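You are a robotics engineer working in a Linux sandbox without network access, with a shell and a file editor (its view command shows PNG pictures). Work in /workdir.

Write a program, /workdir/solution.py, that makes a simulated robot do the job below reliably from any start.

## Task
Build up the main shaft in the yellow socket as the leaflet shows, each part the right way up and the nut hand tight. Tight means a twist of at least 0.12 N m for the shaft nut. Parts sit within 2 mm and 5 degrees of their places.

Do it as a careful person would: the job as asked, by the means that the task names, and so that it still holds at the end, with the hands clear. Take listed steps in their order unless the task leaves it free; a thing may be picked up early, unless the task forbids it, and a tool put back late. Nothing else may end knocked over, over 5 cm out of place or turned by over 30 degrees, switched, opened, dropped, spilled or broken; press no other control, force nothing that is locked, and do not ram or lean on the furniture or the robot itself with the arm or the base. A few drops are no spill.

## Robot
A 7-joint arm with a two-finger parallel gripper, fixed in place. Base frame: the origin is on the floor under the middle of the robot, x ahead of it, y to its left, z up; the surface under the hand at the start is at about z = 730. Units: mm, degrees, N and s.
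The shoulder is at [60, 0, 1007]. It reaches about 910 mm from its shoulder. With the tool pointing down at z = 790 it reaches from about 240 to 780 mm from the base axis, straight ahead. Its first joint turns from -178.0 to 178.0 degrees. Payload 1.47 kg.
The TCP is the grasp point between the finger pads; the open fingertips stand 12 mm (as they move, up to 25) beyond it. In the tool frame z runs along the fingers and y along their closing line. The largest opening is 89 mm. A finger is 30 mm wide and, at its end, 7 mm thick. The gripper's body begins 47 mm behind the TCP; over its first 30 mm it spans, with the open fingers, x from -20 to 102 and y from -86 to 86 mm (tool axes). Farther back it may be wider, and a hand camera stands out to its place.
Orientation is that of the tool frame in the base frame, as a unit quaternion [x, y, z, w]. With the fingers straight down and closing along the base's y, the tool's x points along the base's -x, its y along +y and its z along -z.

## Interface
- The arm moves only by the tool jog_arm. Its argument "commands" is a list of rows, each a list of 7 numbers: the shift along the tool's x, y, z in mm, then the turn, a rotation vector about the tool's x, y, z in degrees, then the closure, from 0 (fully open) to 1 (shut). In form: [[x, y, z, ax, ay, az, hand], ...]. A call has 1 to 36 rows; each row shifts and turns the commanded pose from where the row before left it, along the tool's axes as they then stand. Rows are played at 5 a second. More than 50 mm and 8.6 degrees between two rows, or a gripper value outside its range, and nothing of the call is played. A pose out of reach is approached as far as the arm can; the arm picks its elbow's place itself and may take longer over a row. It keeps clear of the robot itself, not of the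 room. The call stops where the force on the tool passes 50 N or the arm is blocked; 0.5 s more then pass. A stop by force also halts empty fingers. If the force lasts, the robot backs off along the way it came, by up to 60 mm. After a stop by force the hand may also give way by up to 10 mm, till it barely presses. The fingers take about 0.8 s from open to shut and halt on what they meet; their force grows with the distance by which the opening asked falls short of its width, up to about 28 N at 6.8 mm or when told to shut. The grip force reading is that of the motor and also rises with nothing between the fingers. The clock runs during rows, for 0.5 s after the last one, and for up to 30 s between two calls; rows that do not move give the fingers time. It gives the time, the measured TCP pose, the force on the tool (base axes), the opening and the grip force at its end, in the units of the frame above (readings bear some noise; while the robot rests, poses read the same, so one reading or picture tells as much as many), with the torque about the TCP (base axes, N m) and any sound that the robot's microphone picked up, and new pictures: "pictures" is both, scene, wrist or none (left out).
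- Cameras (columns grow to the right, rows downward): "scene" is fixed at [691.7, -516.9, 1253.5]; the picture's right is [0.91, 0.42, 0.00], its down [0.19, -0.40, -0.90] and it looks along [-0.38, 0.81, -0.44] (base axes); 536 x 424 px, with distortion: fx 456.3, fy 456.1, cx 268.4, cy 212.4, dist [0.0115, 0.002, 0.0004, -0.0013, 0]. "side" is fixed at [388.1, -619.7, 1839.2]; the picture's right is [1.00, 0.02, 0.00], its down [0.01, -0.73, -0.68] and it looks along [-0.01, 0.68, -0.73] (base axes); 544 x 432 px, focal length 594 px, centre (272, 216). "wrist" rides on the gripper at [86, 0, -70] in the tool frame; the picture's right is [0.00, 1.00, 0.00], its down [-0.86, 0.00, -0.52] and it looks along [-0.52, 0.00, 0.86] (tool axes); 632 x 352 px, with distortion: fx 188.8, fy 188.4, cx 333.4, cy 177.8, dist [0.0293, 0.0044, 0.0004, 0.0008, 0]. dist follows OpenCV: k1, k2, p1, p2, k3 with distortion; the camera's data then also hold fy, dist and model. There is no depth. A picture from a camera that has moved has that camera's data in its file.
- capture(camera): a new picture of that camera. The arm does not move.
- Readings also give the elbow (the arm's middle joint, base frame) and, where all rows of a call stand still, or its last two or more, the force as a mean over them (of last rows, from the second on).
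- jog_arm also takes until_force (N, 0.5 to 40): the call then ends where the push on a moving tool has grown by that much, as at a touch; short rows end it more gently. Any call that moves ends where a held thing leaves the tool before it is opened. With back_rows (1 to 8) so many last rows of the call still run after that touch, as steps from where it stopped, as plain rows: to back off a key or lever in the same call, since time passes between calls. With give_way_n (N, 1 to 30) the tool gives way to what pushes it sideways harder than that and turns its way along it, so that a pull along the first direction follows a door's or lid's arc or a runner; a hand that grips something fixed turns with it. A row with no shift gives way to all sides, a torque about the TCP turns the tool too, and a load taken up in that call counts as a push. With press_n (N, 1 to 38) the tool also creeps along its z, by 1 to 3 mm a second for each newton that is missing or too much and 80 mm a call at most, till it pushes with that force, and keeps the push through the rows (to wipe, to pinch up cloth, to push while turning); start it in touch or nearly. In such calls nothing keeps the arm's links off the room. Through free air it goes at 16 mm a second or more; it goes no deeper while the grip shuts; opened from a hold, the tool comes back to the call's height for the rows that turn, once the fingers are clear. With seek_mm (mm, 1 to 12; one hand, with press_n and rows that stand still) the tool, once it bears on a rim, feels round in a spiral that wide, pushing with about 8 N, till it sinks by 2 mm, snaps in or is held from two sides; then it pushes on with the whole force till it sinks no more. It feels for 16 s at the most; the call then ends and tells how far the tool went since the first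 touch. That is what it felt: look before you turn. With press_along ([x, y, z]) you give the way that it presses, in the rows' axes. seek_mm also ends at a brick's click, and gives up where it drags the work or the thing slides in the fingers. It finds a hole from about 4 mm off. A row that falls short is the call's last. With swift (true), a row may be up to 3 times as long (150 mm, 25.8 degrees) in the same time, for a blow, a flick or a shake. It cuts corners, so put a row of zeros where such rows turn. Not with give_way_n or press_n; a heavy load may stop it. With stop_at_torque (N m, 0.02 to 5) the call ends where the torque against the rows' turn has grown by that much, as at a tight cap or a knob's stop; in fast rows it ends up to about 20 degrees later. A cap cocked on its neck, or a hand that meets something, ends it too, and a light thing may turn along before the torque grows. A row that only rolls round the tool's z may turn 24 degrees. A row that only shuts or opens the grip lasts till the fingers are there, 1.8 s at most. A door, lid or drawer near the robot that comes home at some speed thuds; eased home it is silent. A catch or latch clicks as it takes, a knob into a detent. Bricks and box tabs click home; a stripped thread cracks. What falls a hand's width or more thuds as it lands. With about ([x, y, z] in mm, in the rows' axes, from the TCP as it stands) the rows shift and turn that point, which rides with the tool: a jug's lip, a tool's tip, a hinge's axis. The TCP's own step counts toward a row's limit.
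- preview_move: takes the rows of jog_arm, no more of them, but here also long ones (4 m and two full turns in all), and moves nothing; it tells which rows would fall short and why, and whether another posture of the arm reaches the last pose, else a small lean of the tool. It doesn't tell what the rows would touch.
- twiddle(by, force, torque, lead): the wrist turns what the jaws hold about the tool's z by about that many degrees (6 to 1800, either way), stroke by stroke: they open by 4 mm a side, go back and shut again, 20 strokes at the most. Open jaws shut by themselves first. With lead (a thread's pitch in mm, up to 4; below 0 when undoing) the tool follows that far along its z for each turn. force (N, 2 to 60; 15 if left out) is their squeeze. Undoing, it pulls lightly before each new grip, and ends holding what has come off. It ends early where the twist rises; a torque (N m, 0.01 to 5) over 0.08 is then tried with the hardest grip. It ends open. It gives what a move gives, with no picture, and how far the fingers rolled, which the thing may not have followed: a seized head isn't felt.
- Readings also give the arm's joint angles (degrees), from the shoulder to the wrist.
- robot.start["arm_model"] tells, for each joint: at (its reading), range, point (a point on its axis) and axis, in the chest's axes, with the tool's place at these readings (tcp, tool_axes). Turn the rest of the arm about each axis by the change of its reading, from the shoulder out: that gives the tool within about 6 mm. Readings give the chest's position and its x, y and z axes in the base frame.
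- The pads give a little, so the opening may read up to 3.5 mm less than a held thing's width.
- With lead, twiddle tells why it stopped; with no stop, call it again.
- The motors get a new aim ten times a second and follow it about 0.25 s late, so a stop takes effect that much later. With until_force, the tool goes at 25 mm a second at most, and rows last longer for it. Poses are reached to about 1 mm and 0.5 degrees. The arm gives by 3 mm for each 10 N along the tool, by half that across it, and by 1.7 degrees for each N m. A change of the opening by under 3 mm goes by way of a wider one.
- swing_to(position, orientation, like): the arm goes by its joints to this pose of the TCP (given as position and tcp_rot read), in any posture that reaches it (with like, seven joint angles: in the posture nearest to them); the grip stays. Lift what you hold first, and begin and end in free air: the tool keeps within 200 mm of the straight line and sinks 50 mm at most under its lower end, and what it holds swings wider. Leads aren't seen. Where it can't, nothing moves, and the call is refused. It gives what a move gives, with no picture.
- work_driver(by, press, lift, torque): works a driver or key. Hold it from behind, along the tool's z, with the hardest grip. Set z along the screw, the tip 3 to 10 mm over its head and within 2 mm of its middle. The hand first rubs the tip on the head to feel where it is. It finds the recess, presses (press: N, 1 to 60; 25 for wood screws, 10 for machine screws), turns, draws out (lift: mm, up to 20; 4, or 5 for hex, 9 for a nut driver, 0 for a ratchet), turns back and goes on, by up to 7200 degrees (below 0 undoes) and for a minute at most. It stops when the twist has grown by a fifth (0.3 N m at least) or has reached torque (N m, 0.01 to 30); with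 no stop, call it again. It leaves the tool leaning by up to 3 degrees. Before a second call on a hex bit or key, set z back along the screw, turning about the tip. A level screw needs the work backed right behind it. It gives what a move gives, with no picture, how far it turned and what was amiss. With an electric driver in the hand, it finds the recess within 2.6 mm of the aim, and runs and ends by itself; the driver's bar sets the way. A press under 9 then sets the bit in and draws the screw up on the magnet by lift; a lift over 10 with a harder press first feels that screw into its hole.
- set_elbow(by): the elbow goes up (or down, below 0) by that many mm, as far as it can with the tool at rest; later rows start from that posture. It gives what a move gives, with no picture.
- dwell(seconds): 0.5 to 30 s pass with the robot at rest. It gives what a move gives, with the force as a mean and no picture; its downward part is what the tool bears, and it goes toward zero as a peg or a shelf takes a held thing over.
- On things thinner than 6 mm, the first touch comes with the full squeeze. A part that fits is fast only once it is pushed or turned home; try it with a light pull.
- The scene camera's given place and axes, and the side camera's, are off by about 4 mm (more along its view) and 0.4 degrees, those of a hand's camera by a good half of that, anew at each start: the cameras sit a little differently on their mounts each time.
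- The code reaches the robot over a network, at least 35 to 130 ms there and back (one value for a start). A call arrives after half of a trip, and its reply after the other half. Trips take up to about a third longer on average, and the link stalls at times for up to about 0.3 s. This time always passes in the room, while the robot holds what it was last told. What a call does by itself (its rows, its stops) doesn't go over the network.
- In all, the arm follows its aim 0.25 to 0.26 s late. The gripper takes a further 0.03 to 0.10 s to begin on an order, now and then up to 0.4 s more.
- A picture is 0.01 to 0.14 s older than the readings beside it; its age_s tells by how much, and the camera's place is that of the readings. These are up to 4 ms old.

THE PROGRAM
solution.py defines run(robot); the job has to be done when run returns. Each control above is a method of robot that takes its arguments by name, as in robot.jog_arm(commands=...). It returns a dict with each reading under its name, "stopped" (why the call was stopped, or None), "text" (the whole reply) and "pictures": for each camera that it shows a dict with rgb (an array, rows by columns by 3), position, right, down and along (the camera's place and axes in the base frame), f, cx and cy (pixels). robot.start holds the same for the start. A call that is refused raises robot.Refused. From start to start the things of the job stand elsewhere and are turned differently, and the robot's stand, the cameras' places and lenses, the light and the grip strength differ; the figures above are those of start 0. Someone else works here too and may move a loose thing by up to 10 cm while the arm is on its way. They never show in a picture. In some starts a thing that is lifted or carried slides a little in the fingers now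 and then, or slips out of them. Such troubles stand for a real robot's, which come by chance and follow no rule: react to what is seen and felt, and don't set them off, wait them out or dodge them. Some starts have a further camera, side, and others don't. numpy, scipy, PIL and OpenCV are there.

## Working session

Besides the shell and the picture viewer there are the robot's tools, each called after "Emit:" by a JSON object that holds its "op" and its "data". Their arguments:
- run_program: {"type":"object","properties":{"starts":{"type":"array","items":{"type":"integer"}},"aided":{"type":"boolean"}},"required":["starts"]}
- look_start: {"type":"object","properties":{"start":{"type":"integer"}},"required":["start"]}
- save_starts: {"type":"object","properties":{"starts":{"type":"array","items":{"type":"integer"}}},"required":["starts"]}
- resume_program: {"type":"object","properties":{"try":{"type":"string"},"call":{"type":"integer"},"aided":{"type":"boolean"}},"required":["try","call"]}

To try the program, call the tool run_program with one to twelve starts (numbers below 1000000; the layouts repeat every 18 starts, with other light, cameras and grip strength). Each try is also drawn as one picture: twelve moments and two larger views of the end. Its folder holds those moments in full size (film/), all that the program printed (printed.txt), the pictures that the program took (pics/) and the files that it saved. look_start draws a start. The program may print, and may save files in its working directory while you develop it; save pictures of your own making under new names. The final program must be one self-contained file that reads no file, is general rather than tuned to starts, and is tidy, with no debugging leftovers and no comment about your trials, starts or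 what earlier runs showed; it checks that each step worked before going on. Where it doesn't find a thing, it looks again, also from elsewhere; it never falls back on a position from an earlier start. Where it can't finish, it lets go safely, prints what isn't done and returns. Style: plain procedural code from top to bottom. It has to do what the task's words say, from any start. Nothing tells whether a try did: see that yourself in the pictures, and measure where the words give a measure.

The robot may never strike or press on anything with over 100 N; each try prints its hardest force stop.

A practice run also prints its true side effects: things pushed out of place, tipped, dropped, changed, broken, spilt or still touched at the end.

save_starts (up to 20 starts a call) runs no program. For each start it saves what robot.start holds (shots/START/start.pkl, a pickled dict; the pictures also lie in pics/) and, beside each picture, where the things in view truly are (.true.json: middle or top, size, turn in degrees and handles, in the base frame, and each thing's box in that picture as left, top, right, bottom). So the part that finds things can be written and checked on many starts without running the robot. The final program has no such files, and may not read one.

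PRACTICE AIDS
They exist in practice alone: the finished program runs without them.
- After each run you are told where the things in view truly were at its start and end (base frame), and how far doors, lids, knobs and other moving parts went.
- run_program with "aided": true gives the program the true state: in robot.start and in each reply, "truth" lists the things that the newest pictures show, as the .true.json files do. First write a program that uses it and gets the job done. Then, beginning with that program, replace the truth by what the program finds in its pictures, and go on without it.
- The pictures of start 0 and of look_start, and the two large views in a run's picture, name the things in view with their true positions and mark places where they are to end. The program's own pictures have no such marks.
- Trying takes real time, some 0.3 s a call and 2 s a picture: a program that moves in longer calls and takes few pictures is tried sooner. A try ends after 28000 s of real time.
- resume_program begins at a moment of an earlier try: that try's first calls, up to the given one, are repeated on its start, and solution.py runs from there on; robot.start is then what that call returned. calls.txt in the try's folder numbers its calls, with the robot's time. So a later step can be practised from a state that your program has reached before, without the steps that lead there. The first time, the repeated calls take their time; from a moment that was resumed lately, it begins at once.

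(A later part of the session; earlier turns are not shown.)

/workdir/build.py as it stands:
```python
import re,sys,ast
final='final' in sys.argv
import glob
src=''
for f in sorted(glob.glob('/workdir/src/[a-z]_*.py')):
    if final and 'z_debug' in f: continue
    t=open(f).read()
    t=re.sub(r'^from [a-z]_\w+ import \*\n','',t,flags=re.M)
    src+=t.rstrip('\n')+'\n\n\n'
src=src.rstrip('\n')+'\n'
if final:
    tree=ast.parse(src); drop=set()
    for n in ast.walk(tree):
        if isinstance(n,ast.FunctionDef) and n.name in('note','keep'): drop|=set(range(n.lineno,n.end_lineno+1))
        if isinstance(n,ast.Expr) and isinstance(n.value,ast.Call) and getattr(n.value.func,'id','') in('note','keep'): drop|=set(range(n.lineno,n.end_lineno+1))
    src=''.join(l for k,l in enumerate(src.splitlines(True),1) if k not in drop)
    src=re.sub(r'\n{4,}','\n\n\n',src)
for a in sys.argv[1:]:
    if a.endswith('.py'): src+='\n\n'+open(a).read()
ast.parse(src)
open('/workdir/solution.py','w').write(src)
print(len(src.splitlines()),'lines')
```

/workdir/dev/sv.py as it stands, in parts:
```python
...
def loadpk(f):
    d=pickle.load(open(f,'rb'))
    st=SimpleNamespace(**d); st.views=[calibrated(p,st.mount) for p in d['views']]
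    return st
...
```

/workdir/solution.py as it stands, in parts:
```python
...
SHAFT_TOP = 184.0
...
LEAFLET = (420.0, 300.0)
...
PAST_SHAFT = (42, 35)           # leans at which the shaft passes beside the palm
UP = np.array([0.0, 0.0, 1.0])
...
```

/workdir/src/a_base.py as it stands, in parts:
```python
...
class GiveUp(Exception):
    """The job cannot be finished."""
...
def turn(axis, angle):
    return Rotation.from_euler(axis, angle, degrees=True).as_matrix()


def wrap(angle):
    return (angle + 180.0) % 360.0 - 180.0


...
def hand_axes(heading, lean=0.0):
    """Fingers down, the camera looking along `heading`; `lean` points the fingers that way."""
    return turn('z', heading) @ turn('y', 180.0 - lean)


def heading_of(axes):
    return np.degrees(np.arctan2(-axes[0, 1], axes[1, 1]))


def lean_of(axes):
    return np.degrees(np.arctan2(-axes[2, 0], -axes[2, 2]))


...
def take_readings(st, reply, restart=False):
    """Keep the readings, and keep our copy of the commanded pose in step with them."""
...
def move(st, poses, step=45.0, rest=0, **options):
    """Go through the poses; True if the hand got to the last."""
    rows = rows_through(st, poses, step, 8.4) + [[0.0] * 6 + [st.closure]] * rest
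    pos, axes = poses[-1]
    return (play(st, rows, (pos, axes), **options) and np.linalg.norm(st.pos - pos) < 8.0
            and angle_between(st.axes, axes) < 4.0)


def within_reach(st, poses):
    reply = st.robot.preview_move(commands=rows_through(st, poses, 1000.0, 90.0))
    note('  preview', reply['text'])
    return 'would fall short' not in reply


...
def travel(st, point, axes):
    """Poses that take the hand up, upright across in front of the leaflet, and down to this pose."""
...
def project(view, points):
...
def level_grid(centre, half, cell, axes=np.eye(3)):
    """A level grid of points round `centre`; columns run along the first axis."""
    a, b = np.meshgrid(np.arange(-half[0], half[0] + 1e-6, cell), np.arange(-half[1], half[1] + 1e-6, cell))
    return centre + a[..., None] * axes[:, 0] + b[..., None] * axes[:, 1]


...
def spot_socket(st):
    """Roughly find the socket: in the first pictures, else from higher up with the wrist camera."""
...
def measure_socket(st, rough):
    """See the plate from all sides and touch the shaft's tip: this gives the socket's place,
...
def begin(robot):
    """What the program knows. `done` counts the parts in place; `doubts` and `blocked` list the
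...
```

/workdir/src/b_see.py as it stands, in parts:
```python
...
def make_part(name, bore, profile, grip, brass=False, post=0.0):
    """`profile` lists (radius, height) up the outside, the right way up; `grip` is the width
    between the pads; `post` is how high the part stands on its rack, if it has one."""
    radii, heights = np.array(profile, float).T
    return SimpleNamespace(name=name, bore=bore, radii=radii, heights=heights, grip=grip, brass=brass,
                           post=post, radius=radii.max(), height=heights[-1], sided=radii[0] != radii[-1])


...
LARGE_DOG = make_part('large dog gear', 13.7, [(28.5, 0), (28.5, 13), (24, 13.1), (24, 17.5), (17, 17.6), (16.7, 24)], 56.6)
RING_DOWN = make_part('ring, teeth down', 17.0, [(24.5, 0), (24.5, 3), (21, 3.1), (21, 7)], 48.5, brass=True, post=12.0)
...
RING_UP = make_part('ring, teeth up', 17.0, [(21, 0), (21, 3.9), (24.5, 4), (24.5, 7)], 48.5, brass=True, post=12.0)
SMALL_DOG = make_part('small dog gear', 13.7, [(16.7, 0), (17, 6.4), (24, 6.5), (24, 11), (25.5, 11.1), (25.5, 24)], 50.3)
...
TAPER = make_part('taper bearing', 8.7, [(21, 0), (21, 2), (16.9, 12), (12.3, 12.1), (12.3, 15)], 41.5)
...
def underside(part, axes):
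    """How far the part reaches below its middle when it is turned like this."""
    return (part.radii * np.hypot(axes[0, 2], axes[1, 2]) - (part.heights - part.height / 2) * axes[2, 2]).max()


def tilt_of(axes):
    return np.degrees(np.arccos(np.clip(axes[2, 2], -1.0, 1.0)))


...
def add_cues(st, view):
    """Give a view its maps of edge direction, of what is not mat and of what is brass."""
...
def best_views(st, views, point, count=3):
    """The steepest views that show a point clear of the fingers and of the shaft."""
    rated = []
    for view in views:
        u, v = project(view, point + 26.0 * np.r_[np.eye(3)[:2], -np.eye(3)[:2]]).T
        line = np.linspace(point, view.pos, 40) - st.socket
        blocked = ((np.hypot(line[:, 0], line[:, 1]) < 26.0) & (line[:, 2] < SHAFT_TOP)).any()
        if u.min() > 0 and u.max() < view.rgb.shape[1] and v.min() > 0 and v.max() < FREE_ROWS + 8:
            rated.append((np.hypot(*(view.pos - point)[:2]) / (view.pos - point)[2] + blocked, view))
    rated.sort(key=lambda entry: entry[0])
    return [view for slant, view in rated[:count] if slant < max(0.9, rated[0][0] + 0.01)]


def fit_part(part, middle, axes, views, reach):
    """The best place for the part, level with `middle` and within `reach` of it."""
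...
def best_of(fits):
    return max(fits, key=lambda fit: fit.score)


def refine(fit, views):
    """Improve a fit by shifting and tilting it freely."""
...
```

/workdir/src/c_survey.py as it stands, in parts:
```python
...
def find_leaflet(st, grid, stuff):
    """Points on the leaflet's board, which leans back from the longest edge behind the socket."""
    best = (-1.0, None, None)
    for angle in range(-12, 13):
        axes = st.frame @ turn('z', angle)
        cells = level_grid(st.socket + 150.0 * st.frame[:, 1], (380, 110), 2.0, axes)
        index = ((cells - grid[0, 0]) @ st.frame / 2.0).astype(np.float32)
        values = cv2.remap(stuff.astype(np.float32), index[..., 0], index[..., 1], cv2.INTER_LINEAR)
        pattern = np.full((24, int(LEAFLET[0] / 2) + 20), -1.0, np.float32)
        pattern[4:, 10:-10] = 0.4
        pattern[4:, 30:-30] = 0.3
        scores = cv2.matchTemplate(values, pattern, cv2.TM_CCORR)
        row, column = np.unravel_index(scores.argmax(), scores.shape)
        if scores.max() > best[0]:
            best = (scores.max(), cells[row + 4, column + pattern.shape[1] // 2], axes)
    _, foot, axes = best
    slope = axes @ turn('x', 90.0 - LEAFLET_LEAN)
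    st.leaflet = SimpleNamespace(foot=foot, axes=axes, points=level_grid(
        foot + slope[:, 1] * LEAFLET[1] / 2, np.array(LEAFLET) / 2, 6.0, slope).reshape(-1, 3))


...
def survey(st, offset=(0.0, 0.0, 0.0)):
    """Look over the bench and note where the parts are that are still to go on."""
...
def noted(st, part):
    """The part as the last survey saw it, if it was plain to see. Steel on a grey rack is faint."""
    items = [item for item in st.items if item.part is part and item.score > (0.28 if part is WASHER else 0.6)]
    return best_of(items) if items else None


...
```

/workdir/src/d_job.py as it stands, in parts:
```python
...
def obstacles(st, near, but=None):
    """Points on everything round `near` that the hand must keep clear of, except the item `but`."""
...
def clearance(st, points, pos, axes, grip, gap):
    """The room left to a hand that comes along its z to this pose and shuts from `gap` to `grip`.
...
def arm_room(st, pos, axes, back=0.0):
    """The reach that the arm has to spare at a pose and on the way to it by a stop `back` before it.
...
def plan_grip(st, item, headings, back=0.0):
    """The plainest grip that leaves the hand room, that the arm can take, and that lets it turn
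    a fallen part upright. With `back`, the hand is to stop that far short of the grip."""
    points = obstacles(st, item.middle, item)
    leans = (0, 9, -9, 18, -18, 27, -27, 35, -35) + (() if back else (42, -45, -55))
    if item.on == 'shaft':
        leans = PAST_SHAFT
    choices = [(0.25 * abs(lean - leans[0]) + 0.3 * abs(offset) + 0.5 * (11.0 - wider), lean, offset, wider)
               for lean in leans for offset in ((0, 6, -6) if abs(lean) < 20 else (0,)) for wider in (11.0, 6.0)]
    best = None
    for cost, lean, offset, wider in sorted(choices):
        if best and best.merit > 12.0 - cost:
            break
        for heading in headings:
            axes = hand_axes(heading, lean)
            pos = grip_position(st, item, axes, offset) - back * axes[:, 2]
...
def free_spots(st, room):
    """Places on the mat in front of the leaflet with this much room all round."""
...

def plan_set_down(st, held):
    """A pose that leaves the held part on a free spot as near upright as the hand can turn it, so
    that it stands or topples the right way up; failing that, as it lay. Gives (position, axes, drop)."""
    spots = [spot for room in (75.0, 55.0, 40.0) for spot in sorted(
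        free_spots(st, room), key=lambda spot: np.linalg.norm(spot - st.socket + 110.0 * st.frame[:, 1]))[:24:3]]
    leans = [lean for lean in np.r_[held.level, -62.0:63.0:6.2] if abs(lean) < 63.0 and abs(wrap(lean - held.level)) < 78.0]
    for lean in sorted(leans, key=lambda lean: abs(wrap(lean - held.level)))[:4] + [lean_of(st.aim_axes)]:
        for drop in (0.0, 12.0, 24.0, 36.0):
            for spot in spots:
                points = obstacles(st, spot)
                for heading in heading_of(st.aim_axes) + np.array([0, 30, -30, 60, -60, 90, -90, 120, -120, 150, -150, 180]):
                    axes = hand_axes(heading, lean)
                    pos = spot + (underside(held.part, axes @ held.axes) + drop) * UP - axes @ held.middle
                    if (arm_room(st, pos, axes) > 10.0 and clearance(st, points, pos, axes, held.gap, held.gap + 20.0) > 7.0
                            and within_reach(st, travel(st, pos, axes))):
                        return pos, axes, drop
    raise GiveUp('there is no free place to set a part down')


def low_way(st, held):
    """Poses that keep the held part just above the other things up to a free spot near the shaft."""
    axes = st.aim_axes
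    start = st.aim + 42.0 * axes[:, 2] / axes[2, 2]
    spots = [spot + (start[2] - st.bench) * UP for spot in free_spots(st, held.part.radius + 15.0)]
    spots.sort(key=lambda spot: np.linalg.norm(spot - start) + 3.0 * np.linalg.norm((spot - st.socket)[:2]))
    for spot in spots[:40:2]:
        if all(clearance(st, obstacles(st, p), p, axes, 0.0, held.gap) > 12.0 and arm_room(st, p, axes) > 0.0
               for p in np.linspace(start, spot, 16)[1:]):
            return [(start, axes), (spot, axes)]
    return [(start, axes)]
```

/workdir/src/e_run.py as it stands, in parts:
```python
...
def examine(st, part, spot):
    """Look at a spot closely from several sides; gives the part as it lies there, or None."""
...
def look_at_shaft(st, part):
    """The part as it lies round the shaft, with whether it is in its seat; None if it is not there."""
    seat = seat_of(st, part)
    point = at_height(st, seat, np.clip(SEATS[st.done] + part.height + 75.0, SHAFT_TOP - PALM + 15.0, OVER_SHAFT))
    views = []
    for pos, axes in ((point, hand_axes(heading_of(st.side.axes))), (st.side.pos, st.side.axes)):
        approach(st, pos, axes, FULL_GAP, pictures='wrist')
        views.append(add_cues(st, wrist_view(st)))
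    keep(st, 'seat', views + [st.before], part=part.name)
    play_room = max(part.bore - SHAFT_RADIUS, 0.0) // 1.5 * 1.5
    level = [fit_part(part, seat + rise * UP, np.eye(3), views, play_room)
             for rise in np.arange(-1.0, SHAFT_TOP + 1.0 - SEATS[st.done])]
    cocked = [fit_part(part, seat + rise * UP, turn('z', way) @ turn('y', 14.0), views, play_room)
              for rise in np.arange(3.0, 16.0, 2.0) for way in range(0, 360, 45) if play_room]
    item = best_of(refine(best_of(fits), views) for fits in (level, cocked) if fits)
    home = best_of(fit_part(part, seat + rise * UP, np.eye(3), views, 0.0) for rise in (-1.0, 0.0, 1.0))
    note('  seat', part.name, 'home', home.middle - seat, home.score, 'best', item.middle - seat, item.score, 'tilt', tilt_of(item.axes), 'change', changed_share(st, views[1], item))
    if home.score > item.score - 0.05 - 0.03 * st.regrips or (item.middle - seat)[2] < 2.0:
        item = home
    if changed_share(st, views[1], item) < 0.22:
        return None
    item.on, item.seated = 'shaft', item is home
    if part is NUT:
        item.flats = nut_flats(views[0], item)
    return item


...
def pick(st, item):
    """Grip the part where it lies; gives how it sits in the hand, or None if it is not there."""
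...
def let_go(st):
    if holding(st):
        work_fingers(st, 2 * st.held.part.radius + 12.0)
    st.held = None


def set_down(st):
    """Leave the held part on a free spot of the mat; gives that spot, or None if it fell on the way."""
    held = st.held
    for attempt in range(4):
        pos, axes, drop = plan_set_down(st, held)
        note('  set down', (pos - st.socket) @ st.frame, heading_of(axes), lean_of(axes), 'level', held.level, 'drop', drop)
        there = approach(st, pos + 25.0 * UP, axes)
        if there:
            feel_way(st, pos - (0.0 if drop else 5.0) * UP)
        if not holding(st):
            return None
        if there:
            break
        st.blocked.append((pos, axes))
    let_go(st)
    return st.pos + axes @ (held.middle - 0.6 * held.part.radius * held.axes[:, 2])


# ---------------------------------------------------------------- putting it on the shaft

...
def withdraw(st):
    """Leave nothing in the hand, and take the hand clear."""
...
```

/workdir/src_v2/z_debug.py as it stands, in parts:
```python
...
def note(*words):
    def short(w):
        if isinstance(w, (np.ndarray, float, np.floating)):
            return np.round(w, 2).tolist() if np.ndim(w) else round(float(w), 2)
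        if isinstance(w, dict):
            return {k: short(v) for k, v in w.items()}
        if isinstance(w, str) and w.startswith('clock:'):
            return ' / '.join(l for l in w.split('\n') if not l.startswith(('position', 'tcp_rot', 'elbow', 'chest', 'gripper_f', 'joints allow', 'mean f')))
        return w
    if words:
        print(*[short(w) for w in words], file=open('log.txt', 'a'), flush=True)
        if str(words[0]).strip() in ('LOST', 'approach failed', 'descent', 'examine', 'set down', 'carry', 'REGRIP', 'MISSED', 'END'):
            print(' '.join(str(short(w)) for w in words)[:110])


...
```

Emit:
{"op": "run_program", "data": {"starts": [26,27,35,28]}}

```text
start 26: the program ran to its end; ended at 1237 s after 608 calls; force stops 0; side effects: none; picture: runs/027_start26/film.png
truly, at the start (base frame, mm): 
truly, at the end (base frame, mm): bronze thrust washer middle [394.0, 466.0, 782.0], turned -51.0 degrees; needle bearing middle [395.0, 465.0, 796.0], turned 44.0 degrees; large dog gear middle [395.0, 465.0, 795.0], turned 66.0 degrees; brass synchro ring middle [395.0, 465.0, 803.0], turned -49.0 degrees; synchro hub middle [395.0, 465.0, 814.0], turned -43.0 degrees; shift sleeve middle [394.0, 465.0, 814.0], turned -68.0 degrees; brass synchro ring middle [394.0, 465.0, 825.0], turned -49.0 degrees; needle bearing middle [394.0, 465.0, 833.0], turned -103.0 degrees; small dog gear middle [394.0, 465.0, 833.0], turned -6.0 degrees; black distance collar middle [394.0, 466.0, 849.0], turned 143.0 degrees; large plain gear middle [394.0, 466.0, 860.0], turned -140.0 degrees; small plain gear middle [394.0, 465.0, 872.0], turned 32.0 degrees; small taper bearing middle [394.0, 466.0, 886.0], turned -129.0 degrees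; steel washer middle [394.0, 466.0, 895.0], turned -39.0 degrees; shaft nut middle [395.0, 465.0, 905.0], turned 125.0 degrees; main shaft middle [395.0, 465.0, 826.0], turned -47.0 degrees
REGRIP sleeve
REGRIP small dog gear
  carry [392.7, 365.6, 958.6] 0.0 clock: 747.7 / wrist_force: [-3.3, 1.7, -1.1] / moment: [-0.16, -0.22, -0.01
  LOST [68.79, -72.72, 228.66] clock: 747.7 / wrist_force: [-3.3, 1.7, -1.1] / moment: [-0.16, -0.22, -0.01] /
  examine large gear 4 [77.02, -73.31, 6.0] tilt 0.0 1.03
The main shaft is built up and its nut is hand tight.
END 1236.7

start 27: the program ran to its end; ended at 1036 s after 314 calls; force stops 0; side effects: none; picture: runs/027_start27/film.png
truly, at the start (base frame, mm): 
truly, at the end (base frame, mm): 
MISSED large dog gear 67.5
  examine large dog gear 4 [-188.67, 144.94, 27.75] tilt 82.04 0.42
  examine large dog gear 4 [-138.83, 99.32, 40.43] tilt 60.98 0.46
  examine large dog gear 4 [-209.52, 76.98, 17.0] tilt 0.0 0.63
MISSED large dog gear 68.4
  examine large dog gear 4 [-210.44, 77.2, 17.0] tilt 0.0 0.64
MISSED large dog gear 68.5
  examine large dog gear 4 [-178.25, 131.77, 34.0] tilt 80.02 0.45
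  examine large dog gear 4 [-179.6, 139.71, 32.25] tilt 82.08 0.39
  examine large dog gear 4 [-120.94, 100.42, 36.43] tilt 60.72 0.54
  examine large dog gear 4 [-112.06, 133.86, 35.0] tilt 82.0 0.48
Stopped: the large dog gear was not found. Not done: large dog gear; ring, teeth down; hub; sleeve; ring, teeth up; needle bearing; small dog gear; collar; large gear; small gear; taper bearing; steel washer; nut
END 1035.7

start 35: the program ran to its end; ended at 1462 s after 653 calls; force stops 0; side effects: none; picture: runs/027_start35/film.png
truly, at the start (base frame, mm): 
truly, at the end (base frame, mm): bronze thrust washer middle [465.0, 395.0, 782.0], turned -57.0 degrees; needle bearing middle [466.0, 394.0, 796.0], turned -115.0 degrees; large dog gear middle [466.0, 394.0, 795.0], turned 162.0 degrees; brass synchro ring middle [466.0, 395.0, 803.0], turned -47.0 degrees; synchro hub middle [466.0, 395.0, 814.0], turned 92.0 degrees; shift sleeve middle [461.0, 391.0, 825.0], turned -29.0 degrees; brass synchro ring middle [463.0, 391.0, 841.0], turned 155.0 degrees; needle bearing middle [172.0, 518.0, 742.0], turned -45.0 degrees; small dog gear middle [591.0, 248.0, 741.0], turned -30.0 degrees; black distance collar middle [359.0, 300.0, 735.0], turned -55.0 degrees; large plain gear middle [567.0, 402.0, 736.0], turned 114.0 degrees; small plain gear middle [770.0, 296.0, 736.0], turned 98.0 degrees; small taper bearing middle [425.0, 273.0, 737.0], turned 142.0 degrees; steel washer middle [607.0, 359.0, 746.0], turned -45.0 degrees; shaft nut middle [516.0, 275.0, 736.0], turned 138.0 degrees; main shaft middle [466.0, 395.0, 826.0], turned -45.0 degrees
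  LOST [-79.54, -78.03, 66.76] clock: 293.1 / wrist_force: [-0.5, -0.3, 0.3] / moment: [-0.02, 0.05, 0.03] / f
  examine hub 4 [-125.89, -157.61, 7.25] tilt 0.0 1.15
REGRIP sleeve
  approach failed [-4.12, 1.99, -7.94] clock: 524.6 / wrist_force: [0.0, -0.3, 0.2] / moment: [-0.02, 0.04, 0.
REGRIP sleeve
REGRIP sleeve
REGRIP sleeve
REGRIP sleeve
REGRIP sleeve
REGRIP sleeve
  LOST [-113.34, -29.25, 73.16] clock: 889.2 / wrist_force: [0.8, 0.3, -0.8] / moment: [0.05, 0.08, 0.03] / fi
  examine ring, teeth up 4 [-233.9, -1.1, 3.5] tilt 0.0 1.2
MISSED ring, teeth up 88.8
  descent [-0.72, -2.4, -1.27] clock: 1086.2 / wrist_force: [-0.1, 0.2, 0.8] / moment: [0.02, 0.03, 0.0] / fin
MISSED ring, teeth up 88.5
MISSED ring, teeth up 88.9
MISSED ring, teeth up 88.7
MISSED ring, teeth up 89.1
MISSED ring, teeth up 88.8
MISSED ring, teeth up 88.9
MISSED ring, teeth up 88.8
MISSED ring, teeth up 88.8
MISSED ring, teeth up 88.8
  descent [0.41, 2.12, -1.42] clock: 1389.4 / wrist_force: [-0.8, -0.8, 0.9] / moment: [0.02, 0.02, 0.0] / fin
MISSED ring, teeth up 88.9
MISSED ring, teeth up 88.9
Stopped: the ring, teeth up could not be seated. Not done: ring, teeth up; needle bearing; small dog gear; collar; large gear; small gear; taper bearing; steel washer; nut
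END 1461.9

start 28: the program ran to its end; ended at 1268 s after 675 calls; force stops 0; side effects: none; picture: runs/027_start28/film.png
truly, at the start (base frame, mm): 
truly, at the end (base frame, mm): bronze thrust washer middle [458.0, 50.0, 782.0], turned -91.0 degrees; needle bearing middle [458.0, 50.0, 833.0], turned 167.0 degrees; large dog gear middle [458.0, 50.0, 795.0], turned 171.0 degrees; brass synchro ring middle [458.0, 50.0, 803.0], turned -91.0 degrees; synchro hub middle [458.0, 50.0, 814.0], turned -138.0 degrees; shift sleeve middle [458.0, 50.0, 814.0], turned -106.0 degrees; brass synchro ring middle [458.0, 50.0, 825.0], turned -93.0 degrees; needle bearing middle [458.0, 50.0, 796.0], turned -32.0 degrees; small dog gear middle [458.0, 50.0, 833.0], turned -80.0 degrees; black distance collar middle [458.0, 50.0, 849.0], turned -9.0 degrees; large plain gear middle [458.0, 50.0, 860.0], turned -32.0 degrees; small plain gear middle [458.0, 50.0, 872.0], turned -175.0 degrees; small taper bearing middle [458.0, 50.0, 886.0], turned 125.0 degrees; steel washer middle [458.0, 50.0, 895.0], turned -94.0 degrees; shaft nut middle [458.0, 50.0, 905.0], turned 126.0 degrees; main shaft middle [458.0, 50.0, 826.0], turned -92.0 degrees
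  LOST [-143.34, -59.08, 68.66] clock: 432.6 / wrist_force: [0.7, -3.6, 0.2] / moment: [0.27, 0.12, -0.02] / f
  examine needle bearing 4 [-239.9, -148.05, 15.3] tilt 90.0 0.95
  set down [-105.15, -104.17, 54.95] -162.01 45.0 level 45.0 drop 36.0
  examine needle bearing 4 [-99.85, -122.01, 12.0] tilt 0.0 1.04
REGRIP small dog gear
  LOST [79.58, -79.5, 64.76] clock: 877.9 / wrist_force: [-1.7, -0.3, -0.5] / moment: [0.02, 0.01, 0.0] / fing
  examine taper bearing 4 [159.3, -134.65, 7.5] tilt 0.0 0.96
The main shaft is built up and its nut is hand tight.
END 1267.6
```

```bash
cd /workdir && grep -v "preview\|joints" runs/027_start27/log.txt | sed -n '1,3p;/PART 4/,$p' | cut -c1-620 | head -14; echo; grep -v "preview\|joints" runs/027_start35/log.txt | sed -n '/PART 7/,/PART 8/p' | sed 's/ \/ joint angles: [^/]*//' | cut -c1-330 | grep -v centre | head -48
```

```text
socket [500.01, 359.08, 729.94] [-0.4, 1.7, 0.37, -0.11, 0.27, -0.02] [0.7, 0.71, 0.0]
survey sleeve [-237. -121.] 1.04; large dog [-279.  199.] 0.70; small dog [ 161. -117.] 1.05; large gea [270. -80.] 1.08; hub [-94. -45.] 1.18; small gea [147. -40.] 1.14; taper bea [ 335. -177.] 0.73; needle be [ 92. -89.] 1.02; needle be [-376.  138.] 0.92; collar [-55.  85.] 0.85; nut [207.  22.] 1.14; ring, tee [-296.   76.] 1.24; bronze wa [-125.   76.] 1.09; ring, tee [-211.   76.] 1.08; steel was [127.  75.] 0.68
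PART 2 bronze washer clock 58.4
PART 4 large dog gear clock 164.7
  plan (12, 32, 130, 42, 0, 88.8)
  plan (-2, 8, -160, -35, 0, np.float64(68.0))
  look large dog gear [2.2, 0.15] 0.87 at [-277.58, 200.5, 12.0]
  grip large dog gear 0.0 err [0.81, -0.91, -0.46] F [-0.5, 0.2, 0.9]
MISSED large dog gear 67.5
survey sleeve [-237. -121.] 1.06; small dog [ 161. -117.] 1.04; large gea [270. -80.] 1.08; hub [-94. -45.] 1.19; large dog [-273.  252.] 0.44; small gea [147. -40.] 1.14; taper bea [ 335. -177.] 0.75; collar [-57.  85.] 0.85; needle be [-376.  139.] 0.93; nut [207.  22.] 1.14; ring, tee [-296.   76.] 1.25; ring, tee [-212.   76.] 1.06; steel was [126.  75.] 0.70; steel was [-126.   75.] 0.00
    anyway [np.float64(0.91), np.float64(0.85)] [(np.float64(0.96), 169, 15), (np.float64(0.96), 166, 15), (np.float64(0.93), 1, 15), (np.float64(0.96), 167, 14)]
  plan None
  plan None
  plan None

PART 7 sleeve clock 421.4
  plan (12, 32, 130, 42, 0, 88.8)
  plan (8, 15, 20, 0, 6, np.float64(68.0))
  look sleeve [0.35, -0.85] 1.01 at [-25.26, 84.25, 10.0]
  grip sleeve 56.3 err [-1.26, -0.2, -1.96] F [0.3, 0.4, 0.5]
  lower sleeve bottom 116.34 goal 116.64 e [0.56, 0.4] 56.3
  seat sleeve home [1.15, 0.5, 0.0] 0.35 best [-1.3, -0.2, 14.5] 0.56 tilt 22.09 change 0.9
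  plan (8, 11, 100, 42, 0, 88.8)
  grip sleeve 59.4 err [-0.59, 1.59, 1.15] F [-4.8, -0.7, 1.5]
REGRIP sleeve
  lifted 59.4 [-3.1, 0.2, -2.0] [0.02, 0.05, 0.03] level 48.12
  lower sleeve bottom 88.41 goal 71.0 e [-1.5, -0.28] 59.4
  seek 81.92 [-5.86, 0.96] clock: 518.1 / wrist_force: [0.1, -3.0, 9.8] / moment: [0.01, 0.27, -0.04] / finger_gap: 58.9/ the tool went since the first touch: [-3.9, 1.0, -6.3]
  approach failed [-4.12, 1.99, -7.94] clock: 524.6 / wrist_force: [0.0, -0.3, 0.2] / moment: [-0.02, 0.04, 0.0] / finger_gap: 88.6
  seat sleeve home [1.3, -0.85, 1.0] 0.33 best [-4.4, 1.05, 13.0] 0.63 tilt 26.07 change 0.89
  plan (6, 10, 100, 42, 0, 88.8)
  grip sleeve 59.3 err [-0.88, 2.02, -0.34] F [-3.3, -0.5, 1.1]
REGRIP sleeve
  lifted 59.3 [-2.8, -0.5, -3.3] [-0.01, 0.04, 0.01] level 49.01
  lower sleeve bottom 87.16 goal 71.0 e [-2.62, 1.26] 59.3
  seek 83.55 [-5.24, 0.14] clock: 573.1 / wrist_force: [-0.8, 0.3, 8.5] / moment: [0.01, 0.22, -0.01] / finger_gap: 58.5/ the tool went since the first touch: [-2.1, -1.2, -3.4]
  seat sleeve home [0.85, -0.3, 0.0] 0.33 best [-1.35, -3.65, 13.0] 0.51 tilt 14.0 change 0.9
  plan (10, 14, 100, 42, 0, 88.8)
  grip sleeve 59.0 err [-1.73, 1.64, 1.78] F [-5.1, -2.2, 2.4]
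REGRIP sleeve
  lifted 59.0 [-2.0, 0.1, -3.7] [-0.05, 0.04, 0.0] level 44.48
  lower sleeve bottom 87.83 goal 71.0 e [-1.47, -1.79] 59.0
  seek 85.15 [-3.52, -1.65] clock: 625.0 / wrist_force: [-0.8, -1.2, -0.2] / moment: [-0.01, 0.09, -0.06] / finger_gap: 59.0/ the tool went since the first touch: [-1.9, -0.3, -2.5] / stopped in row 4: it sank and bears again, or is held from two sides; the commanded pose is now the measured one
  seat sleeve home [1.3, -0.8, 0.0] 0.31 best [-4.4, 1.6, 13.25] 0.57 tilt 25.47 change 0.91
  plan (5, 9, 100, 42, 0, 88.8)
  grip sleeve 59.0 err [-1.34, 1.48, -1.34] F [-3.0, -0.1, 1.5]
REGRIP sleeve
  lifted 59.0 [-4.3, -1.2, -2.3] [-0.01, 0.09, 0.01] level 50.21
  lower sleeve bottom 87.23 goal 71.0 e [-1.72, 1.83] 59.7
  seek 85.61 [-4.4, 0.82] clock: 670.7 / wrist_force: [1.1, 0.0, -0.1] / moment: [-0.03, 0.02, 0.01] / finger_gap: 59.0/ the tool went since the first touch: [-2.6, -1.6, -1.8] / stopped in row 4: it sank and bears again, or is held from two sides; the commanded pose is now the measured one
  seat sleeve home [1.3, -0.8, 1.0] 0.32 best [-0.5, -1.6, 12.5] 0.55 tilt 16.0 change 0.91
  plan (10, 13, 100, 42, 0, 88.8)
  grip sleeve 59.6 err [-1.81, 1.55, 0.68] F [-2.2, 0.5, 1.3]
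REGRIP sleeve
  lifted 59.1 [-2.1, -0.5, -3.8] [-0.04, 0.02, 0.03] level 44.85
  lower sleeve bottom 86.36 goal 71.0 e [-1.31, -0.56] 59.6
  seek 81.42 [-3.17, -0.21] clock: 724.1 / wrist_force: [-1.1, -1.0, -1.2] / moment: [-0.01, 0.05, 0.07] / finger_gap: 59.3/ the tool went since the first touch: [-1.9, 0.3, -4.9] / stopped in row 4: it sank and bears again, or is held from two sides; the commanded pose is now the measured one
  seat sleeve home [1.3, -0.8, 1.0] 0.32 best [-3.25, -1.0, 15.25] 0.57 tilt 14.14 change 0.9
  plan (10, 12, -50, 42, 0, 88.8)
  grip sleeve 59.2 err [-0.82, -0.07, -0.94] F [-2.2, -1.0, 0.8]
REGRIP sleeve
  lifted 59.2 [-2.1, -0.7, -3.5] [0.01, 0.12, -0.01] level 41.19
  lower sleeve bottom 89.18 goal 71.0 e [-0.21, 0.24] 59.2
```

```bash
cd /workdir/dev && cat om.py; ls ../runs/027_start27/*survey*; python3 om.py $(ls ../runs/027_start27/*survey* | head -2)
```

```text
from sv import *
ims=[]
for f in sys.argv[1:]:
    st=loadpk(f)
    grid=level_grid(st.socket+st.frame@[20,55,8],(470,290),1.0,st.frame)[::-1]
    out=np.zeros(grid.shape);best=np.full(grid.shape[:2],1e9)
    for v in st.views:
        im,seen=sample(v,v.rgb,grid,FREE_ROWS)
        d=np.linalg.norm((grid-v.pos)[...,:2],axis=-1)+1e9*~seen
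        m=d<best; out[m]=im[m]; best[m]=d[m]
    ims.append(gam(out,0.75))
montage(ims,min(2,len(ims)),'/workdir/pics/a.png',labels=[f[-34:] for f in sys.argv[1:]])
../runs/027_start27/000_survey.pkl
../runs/027_start27/006_survey.pkl
../runs/027_start27/009_survey.pkl
../runs/027_start27/012_survey.pkl
../runs/027_start27/015_survey.pkl
../runs/027_start27/018_survey.pkl
```

View /workdir/pics/a.png

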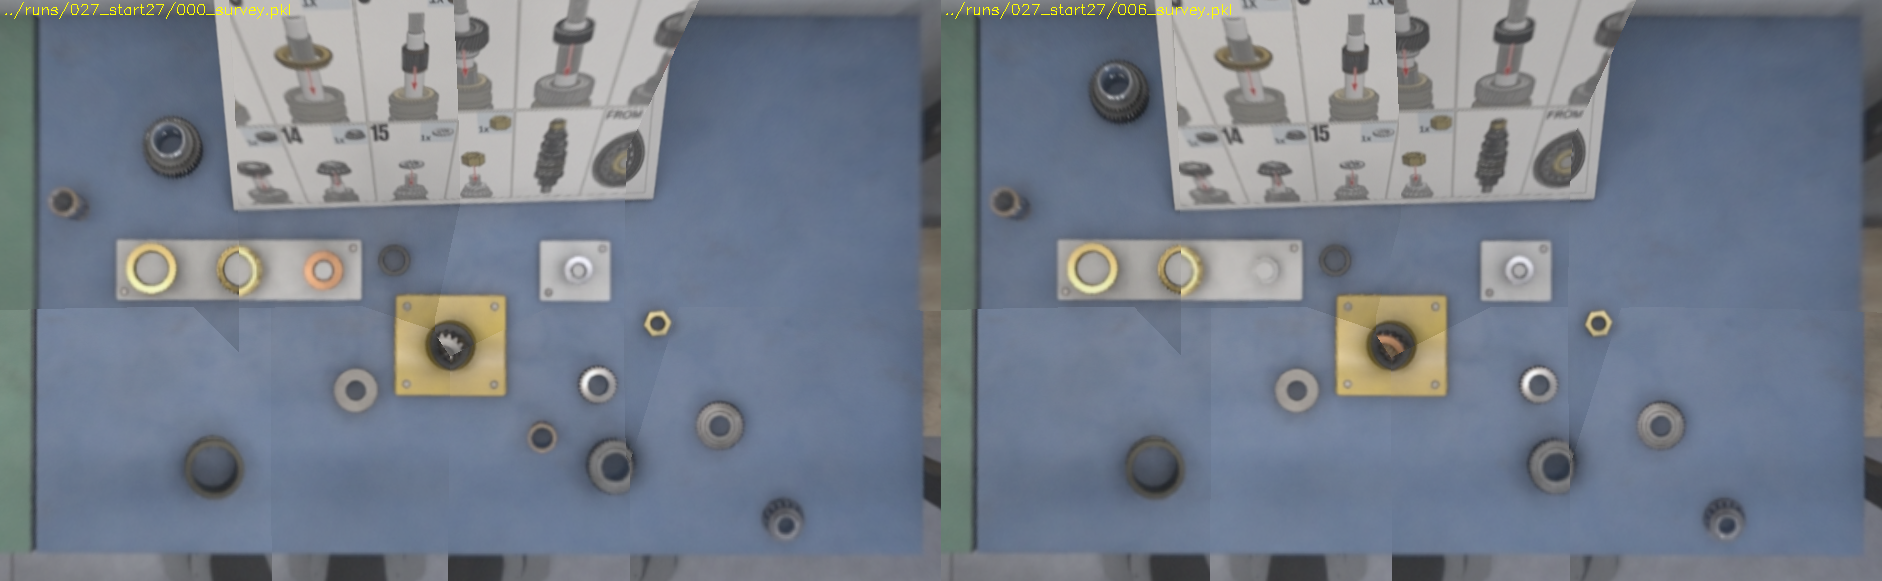

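```bash
cd /workdir/dev && cat > t28.py <<'E'
from sv import *
from c_survey import *
st=loadpk('../runs/027_start27/006_survey.pkl'); views=[add_cues(st,v) for v in st.views]
spot=st.socket+st.frame@[-273,252,12]
ims=[]
for i,v in enumerate(views):
    u,w=project(v,spot); 
    f=fit_part(LARGE_DOG,spot,np.eye(3),[v],6.0)
    print(i,((v.pos-st.socket)@st.frame).round(),round(u),round(w),round(np.hypot(*(v.pos-spot)[:2])/(v.pos-spot)[2],2),round(f.score,2),any(v is c for c in best_views(st,views,spot)))
E
python3 t28.py
```

```text
0 [-51.  90. 310.] 250 196 0.92 0.18 False
1 [-196.   50.  310.] 185 62 0.72 0.91 True
2 [-271.  -22.  310.] 324 -1103 0.92 0.08 False
3 [-90. -23. 311.] -397 -1363 1.1 0.0 False
4 [ 89. -22. 311.] -2036 -2348 1.52 0.0 False
5 [269. -23. 312.] -3648 -3273 2.03 0.0 False
6 [162.  12. 311.] 5207 -4678 1.66 0.0 False
7 [ 45.  66. 311.] 1667 -2387 1.23 0.0 False
```

```bash
cd /workdir && cat > /tmp/e7.py <<'E'
import sys
sys.path.insert(0,'/workdir/dev'); from ed import *
sub('b','''        line = np.linspace(point, view.pos, 40) - st.socket
        blocked = ((np.hypot(line[:, 0], line[:, 1]) < 26.0) & (line[:, 2] < SHAFT_TOP)).any()
''','''        line = np.linspace(point, view.pos, 40)
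        by_shaft = (np.linalg.norm((line - st.socket)[:, :2], axis=1) < 26.0) & (line[:, 2] < st.bench + SHAFT_TOP)
        by_leaflet = (abs((line - st.leaflet.middle) @ st.leaflet.slope) < (*np.array(LEAFLET) / 2 + 15.0, 8.0)).all(1)
        blocked = (by_shaft | by_leaflet).any()
''')
sub('b','clear of the fingers and of the shaft."""','clear of the fingers, the shaft and the leaflet."""')
sub('c','''    st.leaflet = SimpleNamespace(foot=foot, axes=axes, points=level_grid(
        foot + slope[:, 1] * LEAFLET[1] / 2, np.array(LEAFLET) / 2, 6.0, slope).reshape(-1, 3))
''','''    middle = foot + slope[:, 1] * LEAFLET[1] / 2
    st.leaflet = SimpleNamespace(foot=foot, axes=axes, middle=middle, slope=slope,
                                 points=level_grid(middle, np.array(LEAFLET) / 2, 6.0, slope).reshape(-1, 3))
''')
sub('d','''    leans = (0, 9, -9, 18, -18, 27, -27, 35, -35) + (() if back else (42, -45, -55))
    if item.on == 'shaft':
        leans = PAST_SHAFT
''','''    leans = PAST_SHAFT if item.on == 'shaft' else (0, 9, -9, 18, -18, 27, -27, 35, -35, 42, -45, -55)
''')
cut('d','def plan_set_down(','def low_way(','''def plan_set_down(st, held):
    """A pose that leaves the held part on a free spot as near upright as the hand can turn it, so
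    that it stands or can be tipped the right way up; failing that, as it lay. Gives (position, axes, drop)."""
    spots = [spot for room in (75.0, 55.0, 40.0) for spot in sorted(
        free_spots(st, room), key=lambda spot: np.linalg.norm(spot - st.socket + 110.0 * st.frame[:, 1]))[:24:3]]
    around = [obstacles(st, spot) for spot in spots]
    choices = [(abs(wrap(lean - held.level)) + 2.0 * drop, lean, drop)
               for lean in np.r_[np.clip(held.level, -62.0, 42.0), -62.0:43.0:6.5] for drop in (0.0, 6.0, 14.0)
               if abs(wrap(lean - held.level)) < 115.0]
    for _, lean, drop in sorted(choices)[:16] + [(0.0, lean_of(st.aim_axes), 14.0)]:
        for spot, points in zip(spots, around):
            for heading in heading_of(st.aim_axes) + np.array([0, 30, -30, 60, -60, 90, -90, 120, -120, 150, -150, 180]):
                axes = hand_axes(heading, lean)
                pos = spot + (underside(held.part, axes @ held.axes) + drop) * UP - axes @ held.middle
                if (arm_room(st, pos, axes) > 10.0 and clearance(st, points, pos, axes, held.gap, held.gap + 20.0) > 7.0
                        and within_reach(st, travel(st, pos, axes))):
                    return pos, axes, drop
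    raise GiveUp('there is no free place to set a part down')


''')
sub('e','def set_down(st):','''def tip_over(st):
    """With the held part on its rim, draw it along the mat so that it turns in the pads towards upright."""
    up = st.axes @ st.held.axes[:, 2]
    goal = st.aim - st.held.part.radius * up * [1, 1, 0] / np.hypot(up[0], up[1])
    move(st, [(goal, st.aim_axes)], step=1.0, press_n=7.0, press_along=(-UP @ st.aim_axes).tolist())
    take_readings(st, st.reply, restart=True)
    note('  tip over', st.pos - goal, st.reply['text'])


def set_down(st):''')
sub('e','''        st.blocked.append((pos, axes))
    let_go(st)
    return st.pos + axes @ (held.middle - 0.6 * held.part.radius * held.axes[:, 2])
''','''        st.blocked.append((pos, axes))
    if there and 55.0 < tilt_of(axes @ held.axes) < 118.0:
        tip_over(st)
    let_go(st)
    return st.pos + axes @ held.middle
''')
sub('e','- 0.05 - 0.03 * st.regrips or','- 0.05 - 0.03 * min(st.regrips, 2) or')
sub('e','''    cocked = [fit_part(part, seat + rise * UP, turn('z', way) @ turn('y', 14.0), views, play_room)
              for rise in np.arange(3.0, 16.0, 2.0) for way in range(0, 360, 45) if play_room]
    item = best_of(refine(best_of(fits), views) for fits in (level, cocked) if fits)
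''','''    cocked = [[fit_part(part, seat + rise * UP, turn('z', way) @ turn('y', tilt), views, play_room)
               for rise in np.arange(3.0, 16.0, 2.0) for way in range(0, 360, 30)] for tilt in (13.0, 26.0) if play_room]
    item = best_of(refine(best_of(fits), views) for fits in [level] + cocked)
''')
E
python3 /tmp/e7.py && cat > dev/x8.py <<'E'
def run(robot):
    st = begin(robot)
    measure_socket(st, spot_socket(st))
    survey(st)
    st.regrips = 0
    for part in (RING_DOWN, TAPER, LARGE_DOG, RING_UP, SMALL_DOG):
      try:
        item = noted(st, part)
        pick(st, item)
        move(st, low_way(st, st.held))
        spot = set_down(st)
        item = examine(st, part, spot)
        print('##', part.name, 'laid', item and round(tilt_of(item.axes)))
        for phase in ('over', 'back'):
            for k in range(3):
                if item is None: break
                sense = turn('x', 180.0) if phase == 'over' else np.eye(3)
                item.axes = item.axes @ sense
                if tilt_of(item.axes) < 20: item.axes = item.axes @ sense; break
                real = part
                if phase == 'over':
                    item.part = make_part(part.name, part.bore, [(r, part.height - h) for r, h in zip(part.radii[::-1], part.heights[::-1])], part.grip, part.brass, part.post)
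                if not pick(st, item): print('miss', st.gap); item = examine(st, part, item.middle); continue
                print('   level', round(st.held.level), 'lean', round(lean_of(st.axes)))
                spot = set_down(st)
                item = spot is not None and examine(st, part, spot) or None
                print('##', part.name, phase, item and round(tilt_of(item.axes)))
        if item: st.items.append(item)
      except GiveUp as e:
        print('gave up', e); let_go(st)
    withdraw(st)
E
sed -i "s/'examine', 'set down', //" src/z_debug.py; python3 build.py dev/x8.py
```

```text
1362 lines
```

Emit:
{"op": "run_program", "data": {"starts": [24,21]}}

```text
start 24: the program ran to its end; ended at 1579 s after 737 calls; force stops 2, the hardest at 57 N; side effects: none; picture: runs/028_start24/film.png
truly, at the start (base frame, mm): 
truly, at the end (base frame, mm): bronze thrust washer middle [533.0, 75.0, 746.0], turned -90.0 degrees; needle bearing middle [459.0, -179.0, 742.0], turned -161.0 degrees; large dog gear middle [351.0, -103.0, 741.0], turned -155.0 degrees; brass synchro ring middle [363.0, 292.0, 733.0], turned 58.0 degrees; synchro hub middle [297.0, 197.0, 737.0], turned 18.0 degrees; shift sleeve middle [391.0, 173.0, 740.0], turned 80.0 degrees; brass synchro ring middle [317.0, -41.0, 733.0], turned -4.0 degrees; needle bearing middle [333.0, -141.0, 742.0], turned 95.0 degrees; small dog gear middle [324.0, 47.0, 755.0], turned -170.0 degrees; black distance collar middle [425.0, 95.0, 735.0], turned 85.0 degrees; large plain gear middle [398.0, -247.0, 736.0], turned -164.0 degrees; small plain gear middle [436.0, -364.0, 736.0], turned 86.0 degrees; small taper bearing middle [355.0, -319.0, 751.0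], turned -60.0 degrees; steel washer middle [533.0, -175.0, 746.0], turned -90.0 degrees; shaft nut middle [572.0, -329.0, 736.0], turned 51.0 degrees; main shaft middle [458.0, -50.0, 826.0], turned -90.0 degrees
## ring, teeth down laid 180
   level 125 lean -55
## ring, teeth down back 180
  descent [-0.05, 3.71, 1.07] clock: 272.0 / wrist_force: [-0.2, 0.6, -0.3] / moment: [0.02, 0.0, 0.05] / fing
   level 135 lean -45
## ring, teeth down back 180
   level 135 lean -45
## ring, teeth down back 180
## taper bearing laid 0
   level 125 lean -55
## taper bearing over 92
   level 43 lean -45
## taper bearing over 180
   level 125 lean -55
## taper bearing back None
## large dog gear laid 0
   level 125 lean -55
## large dog gear over None
  approach failed [17.11, -1.2, 33.96] clock: 1026.2 / wrist_force: [0.3, 0.1, 0.4] / moment: [0.02, 0.01, 0.0
  approach failed [18.83, -4.89, 33.76] clock: 1033.3 / wrist_force: [-0.1, -0.5, 3.7] / moment: [-0.07, 0.01,
## ring, teeth up laid 0
  descent [-0.34, 2.6, 1.37] clock: 1111.2 / wrist_force: [-0.2, 0.8, -0.6] / moment: [0.0, -0.01, -0.01] / fi
   level 125 lean -55
## ring, teeth up over 0
   level 125 lean -55
## ring, teeth up over 0
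  descent [3.22, 1.46, 1.47] clock: 1315.0 / wrist_force: [-0.1, 0.4, -0.2] / moment: [0.03, 0.03, -0.02] / fi
   level 125 lean -55
## ring, teeth up over 0
## small dog gear laid 0
   level 125 lean -55
## small dog gear over None

start 21: the program ran to its end; ended at 1699 s after 692 calls; force stops 0; side effects: none; picture: runs/028_start21/film.png
truly, at the start (base frame, mm): 
truly, at the end (base frame, mm): bronze thrust washer middle [324.0, 501.0, 746.0], turned -45.0 degrees; needle bearing middle [176.0, 371.0, 742.0], turned -178.0 degrees; large dog gear middle [166.0, 498.0, 741.0], turned 33.0 degrees; brass synchro ring middle [8.0, 490.0, 733.0], turned -55.0 degrees; synchro hub middle [270.0, 400.0, 737.0], turned 44.0 degrees; shift sleeve middle [90.0, 421.0, 740.0], turned -12.0 degrees; brass synchro ring middle [563.0, 129.0, 733.0], turned -48.0 degrees; needle bearing middle [205.0, 412.0, 742.0], turned -129.0 degrees; small dog gear middle [113.0, 569.0, 755.0], turned 80.0 degrees; black distance collar middle [312.0, 247.0, 735.0], turned 10.0 degrees; large plain gear middle [456.0, 173.0, 736.0], turned -130.0 degrees; small plain gear middle [258.0, 331.0, 736.0], turned 41.0 degrees; small taper bearing middle [465.0, 73.0, 737.0], turned -58.0 degrees; steel washer middle [501.0, 324.0, 746.0], turned -45.0 degrees; shaft nut middle [529.0, 207.0, 736.0], turned -37.0 degrees; flange bolt middle [-32.0, 692.0, 770.0], turned -45.0 degrees
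## ring, teeth down laid 0
   level 135 lean -45
## ring, teeth down over 180
   level 135 lean -45
## ring, teeth down back 0
## taper bearing laid 0
   level 125 lean -55
## taper bearing over 90
   level 45 lean -45
## taper bearing over 180
   level 125 lean -55
## taper bearing back 90
   level 72 lean -18
## taper bearing back 0
## large dog gear laid 0
   level 135 lean -45
## large dog gear over 90
   level 45 lean -45
## large dog gear over 180
   level 135 lean -45
## large dog gear back 92
   level 47 lean -45
## large dog gear back 0
## ring, teeth up laid 0
  descent [-1.51, -3.03, 1.97] clock: 1256.7 / wrist_force: [0.3, -0.6, 0.4] / moment: [-0.01, 0.01, -0.02] / 
   level 135 lean -45
## ring, teeth up over 180
  descent [1.3, -2.07, 1.67] clock: 1355.5 / wrist_force: [0.1, 0.6, 0.3] / moment: [0.03, -0.01, -0.01] / fin
   level 135 lean -45
## ring, teeth up back 0
## small dog gear laid 6
  descent [-5.51, -4.31, 11.63] clock: 1541.2 / wrist_force: [0.7, -0.9, 1.1] / moment: [0.03, 0.0, -0.02] / f
miss 61.8
   level 125 lean -55
## small dog gear over None
```

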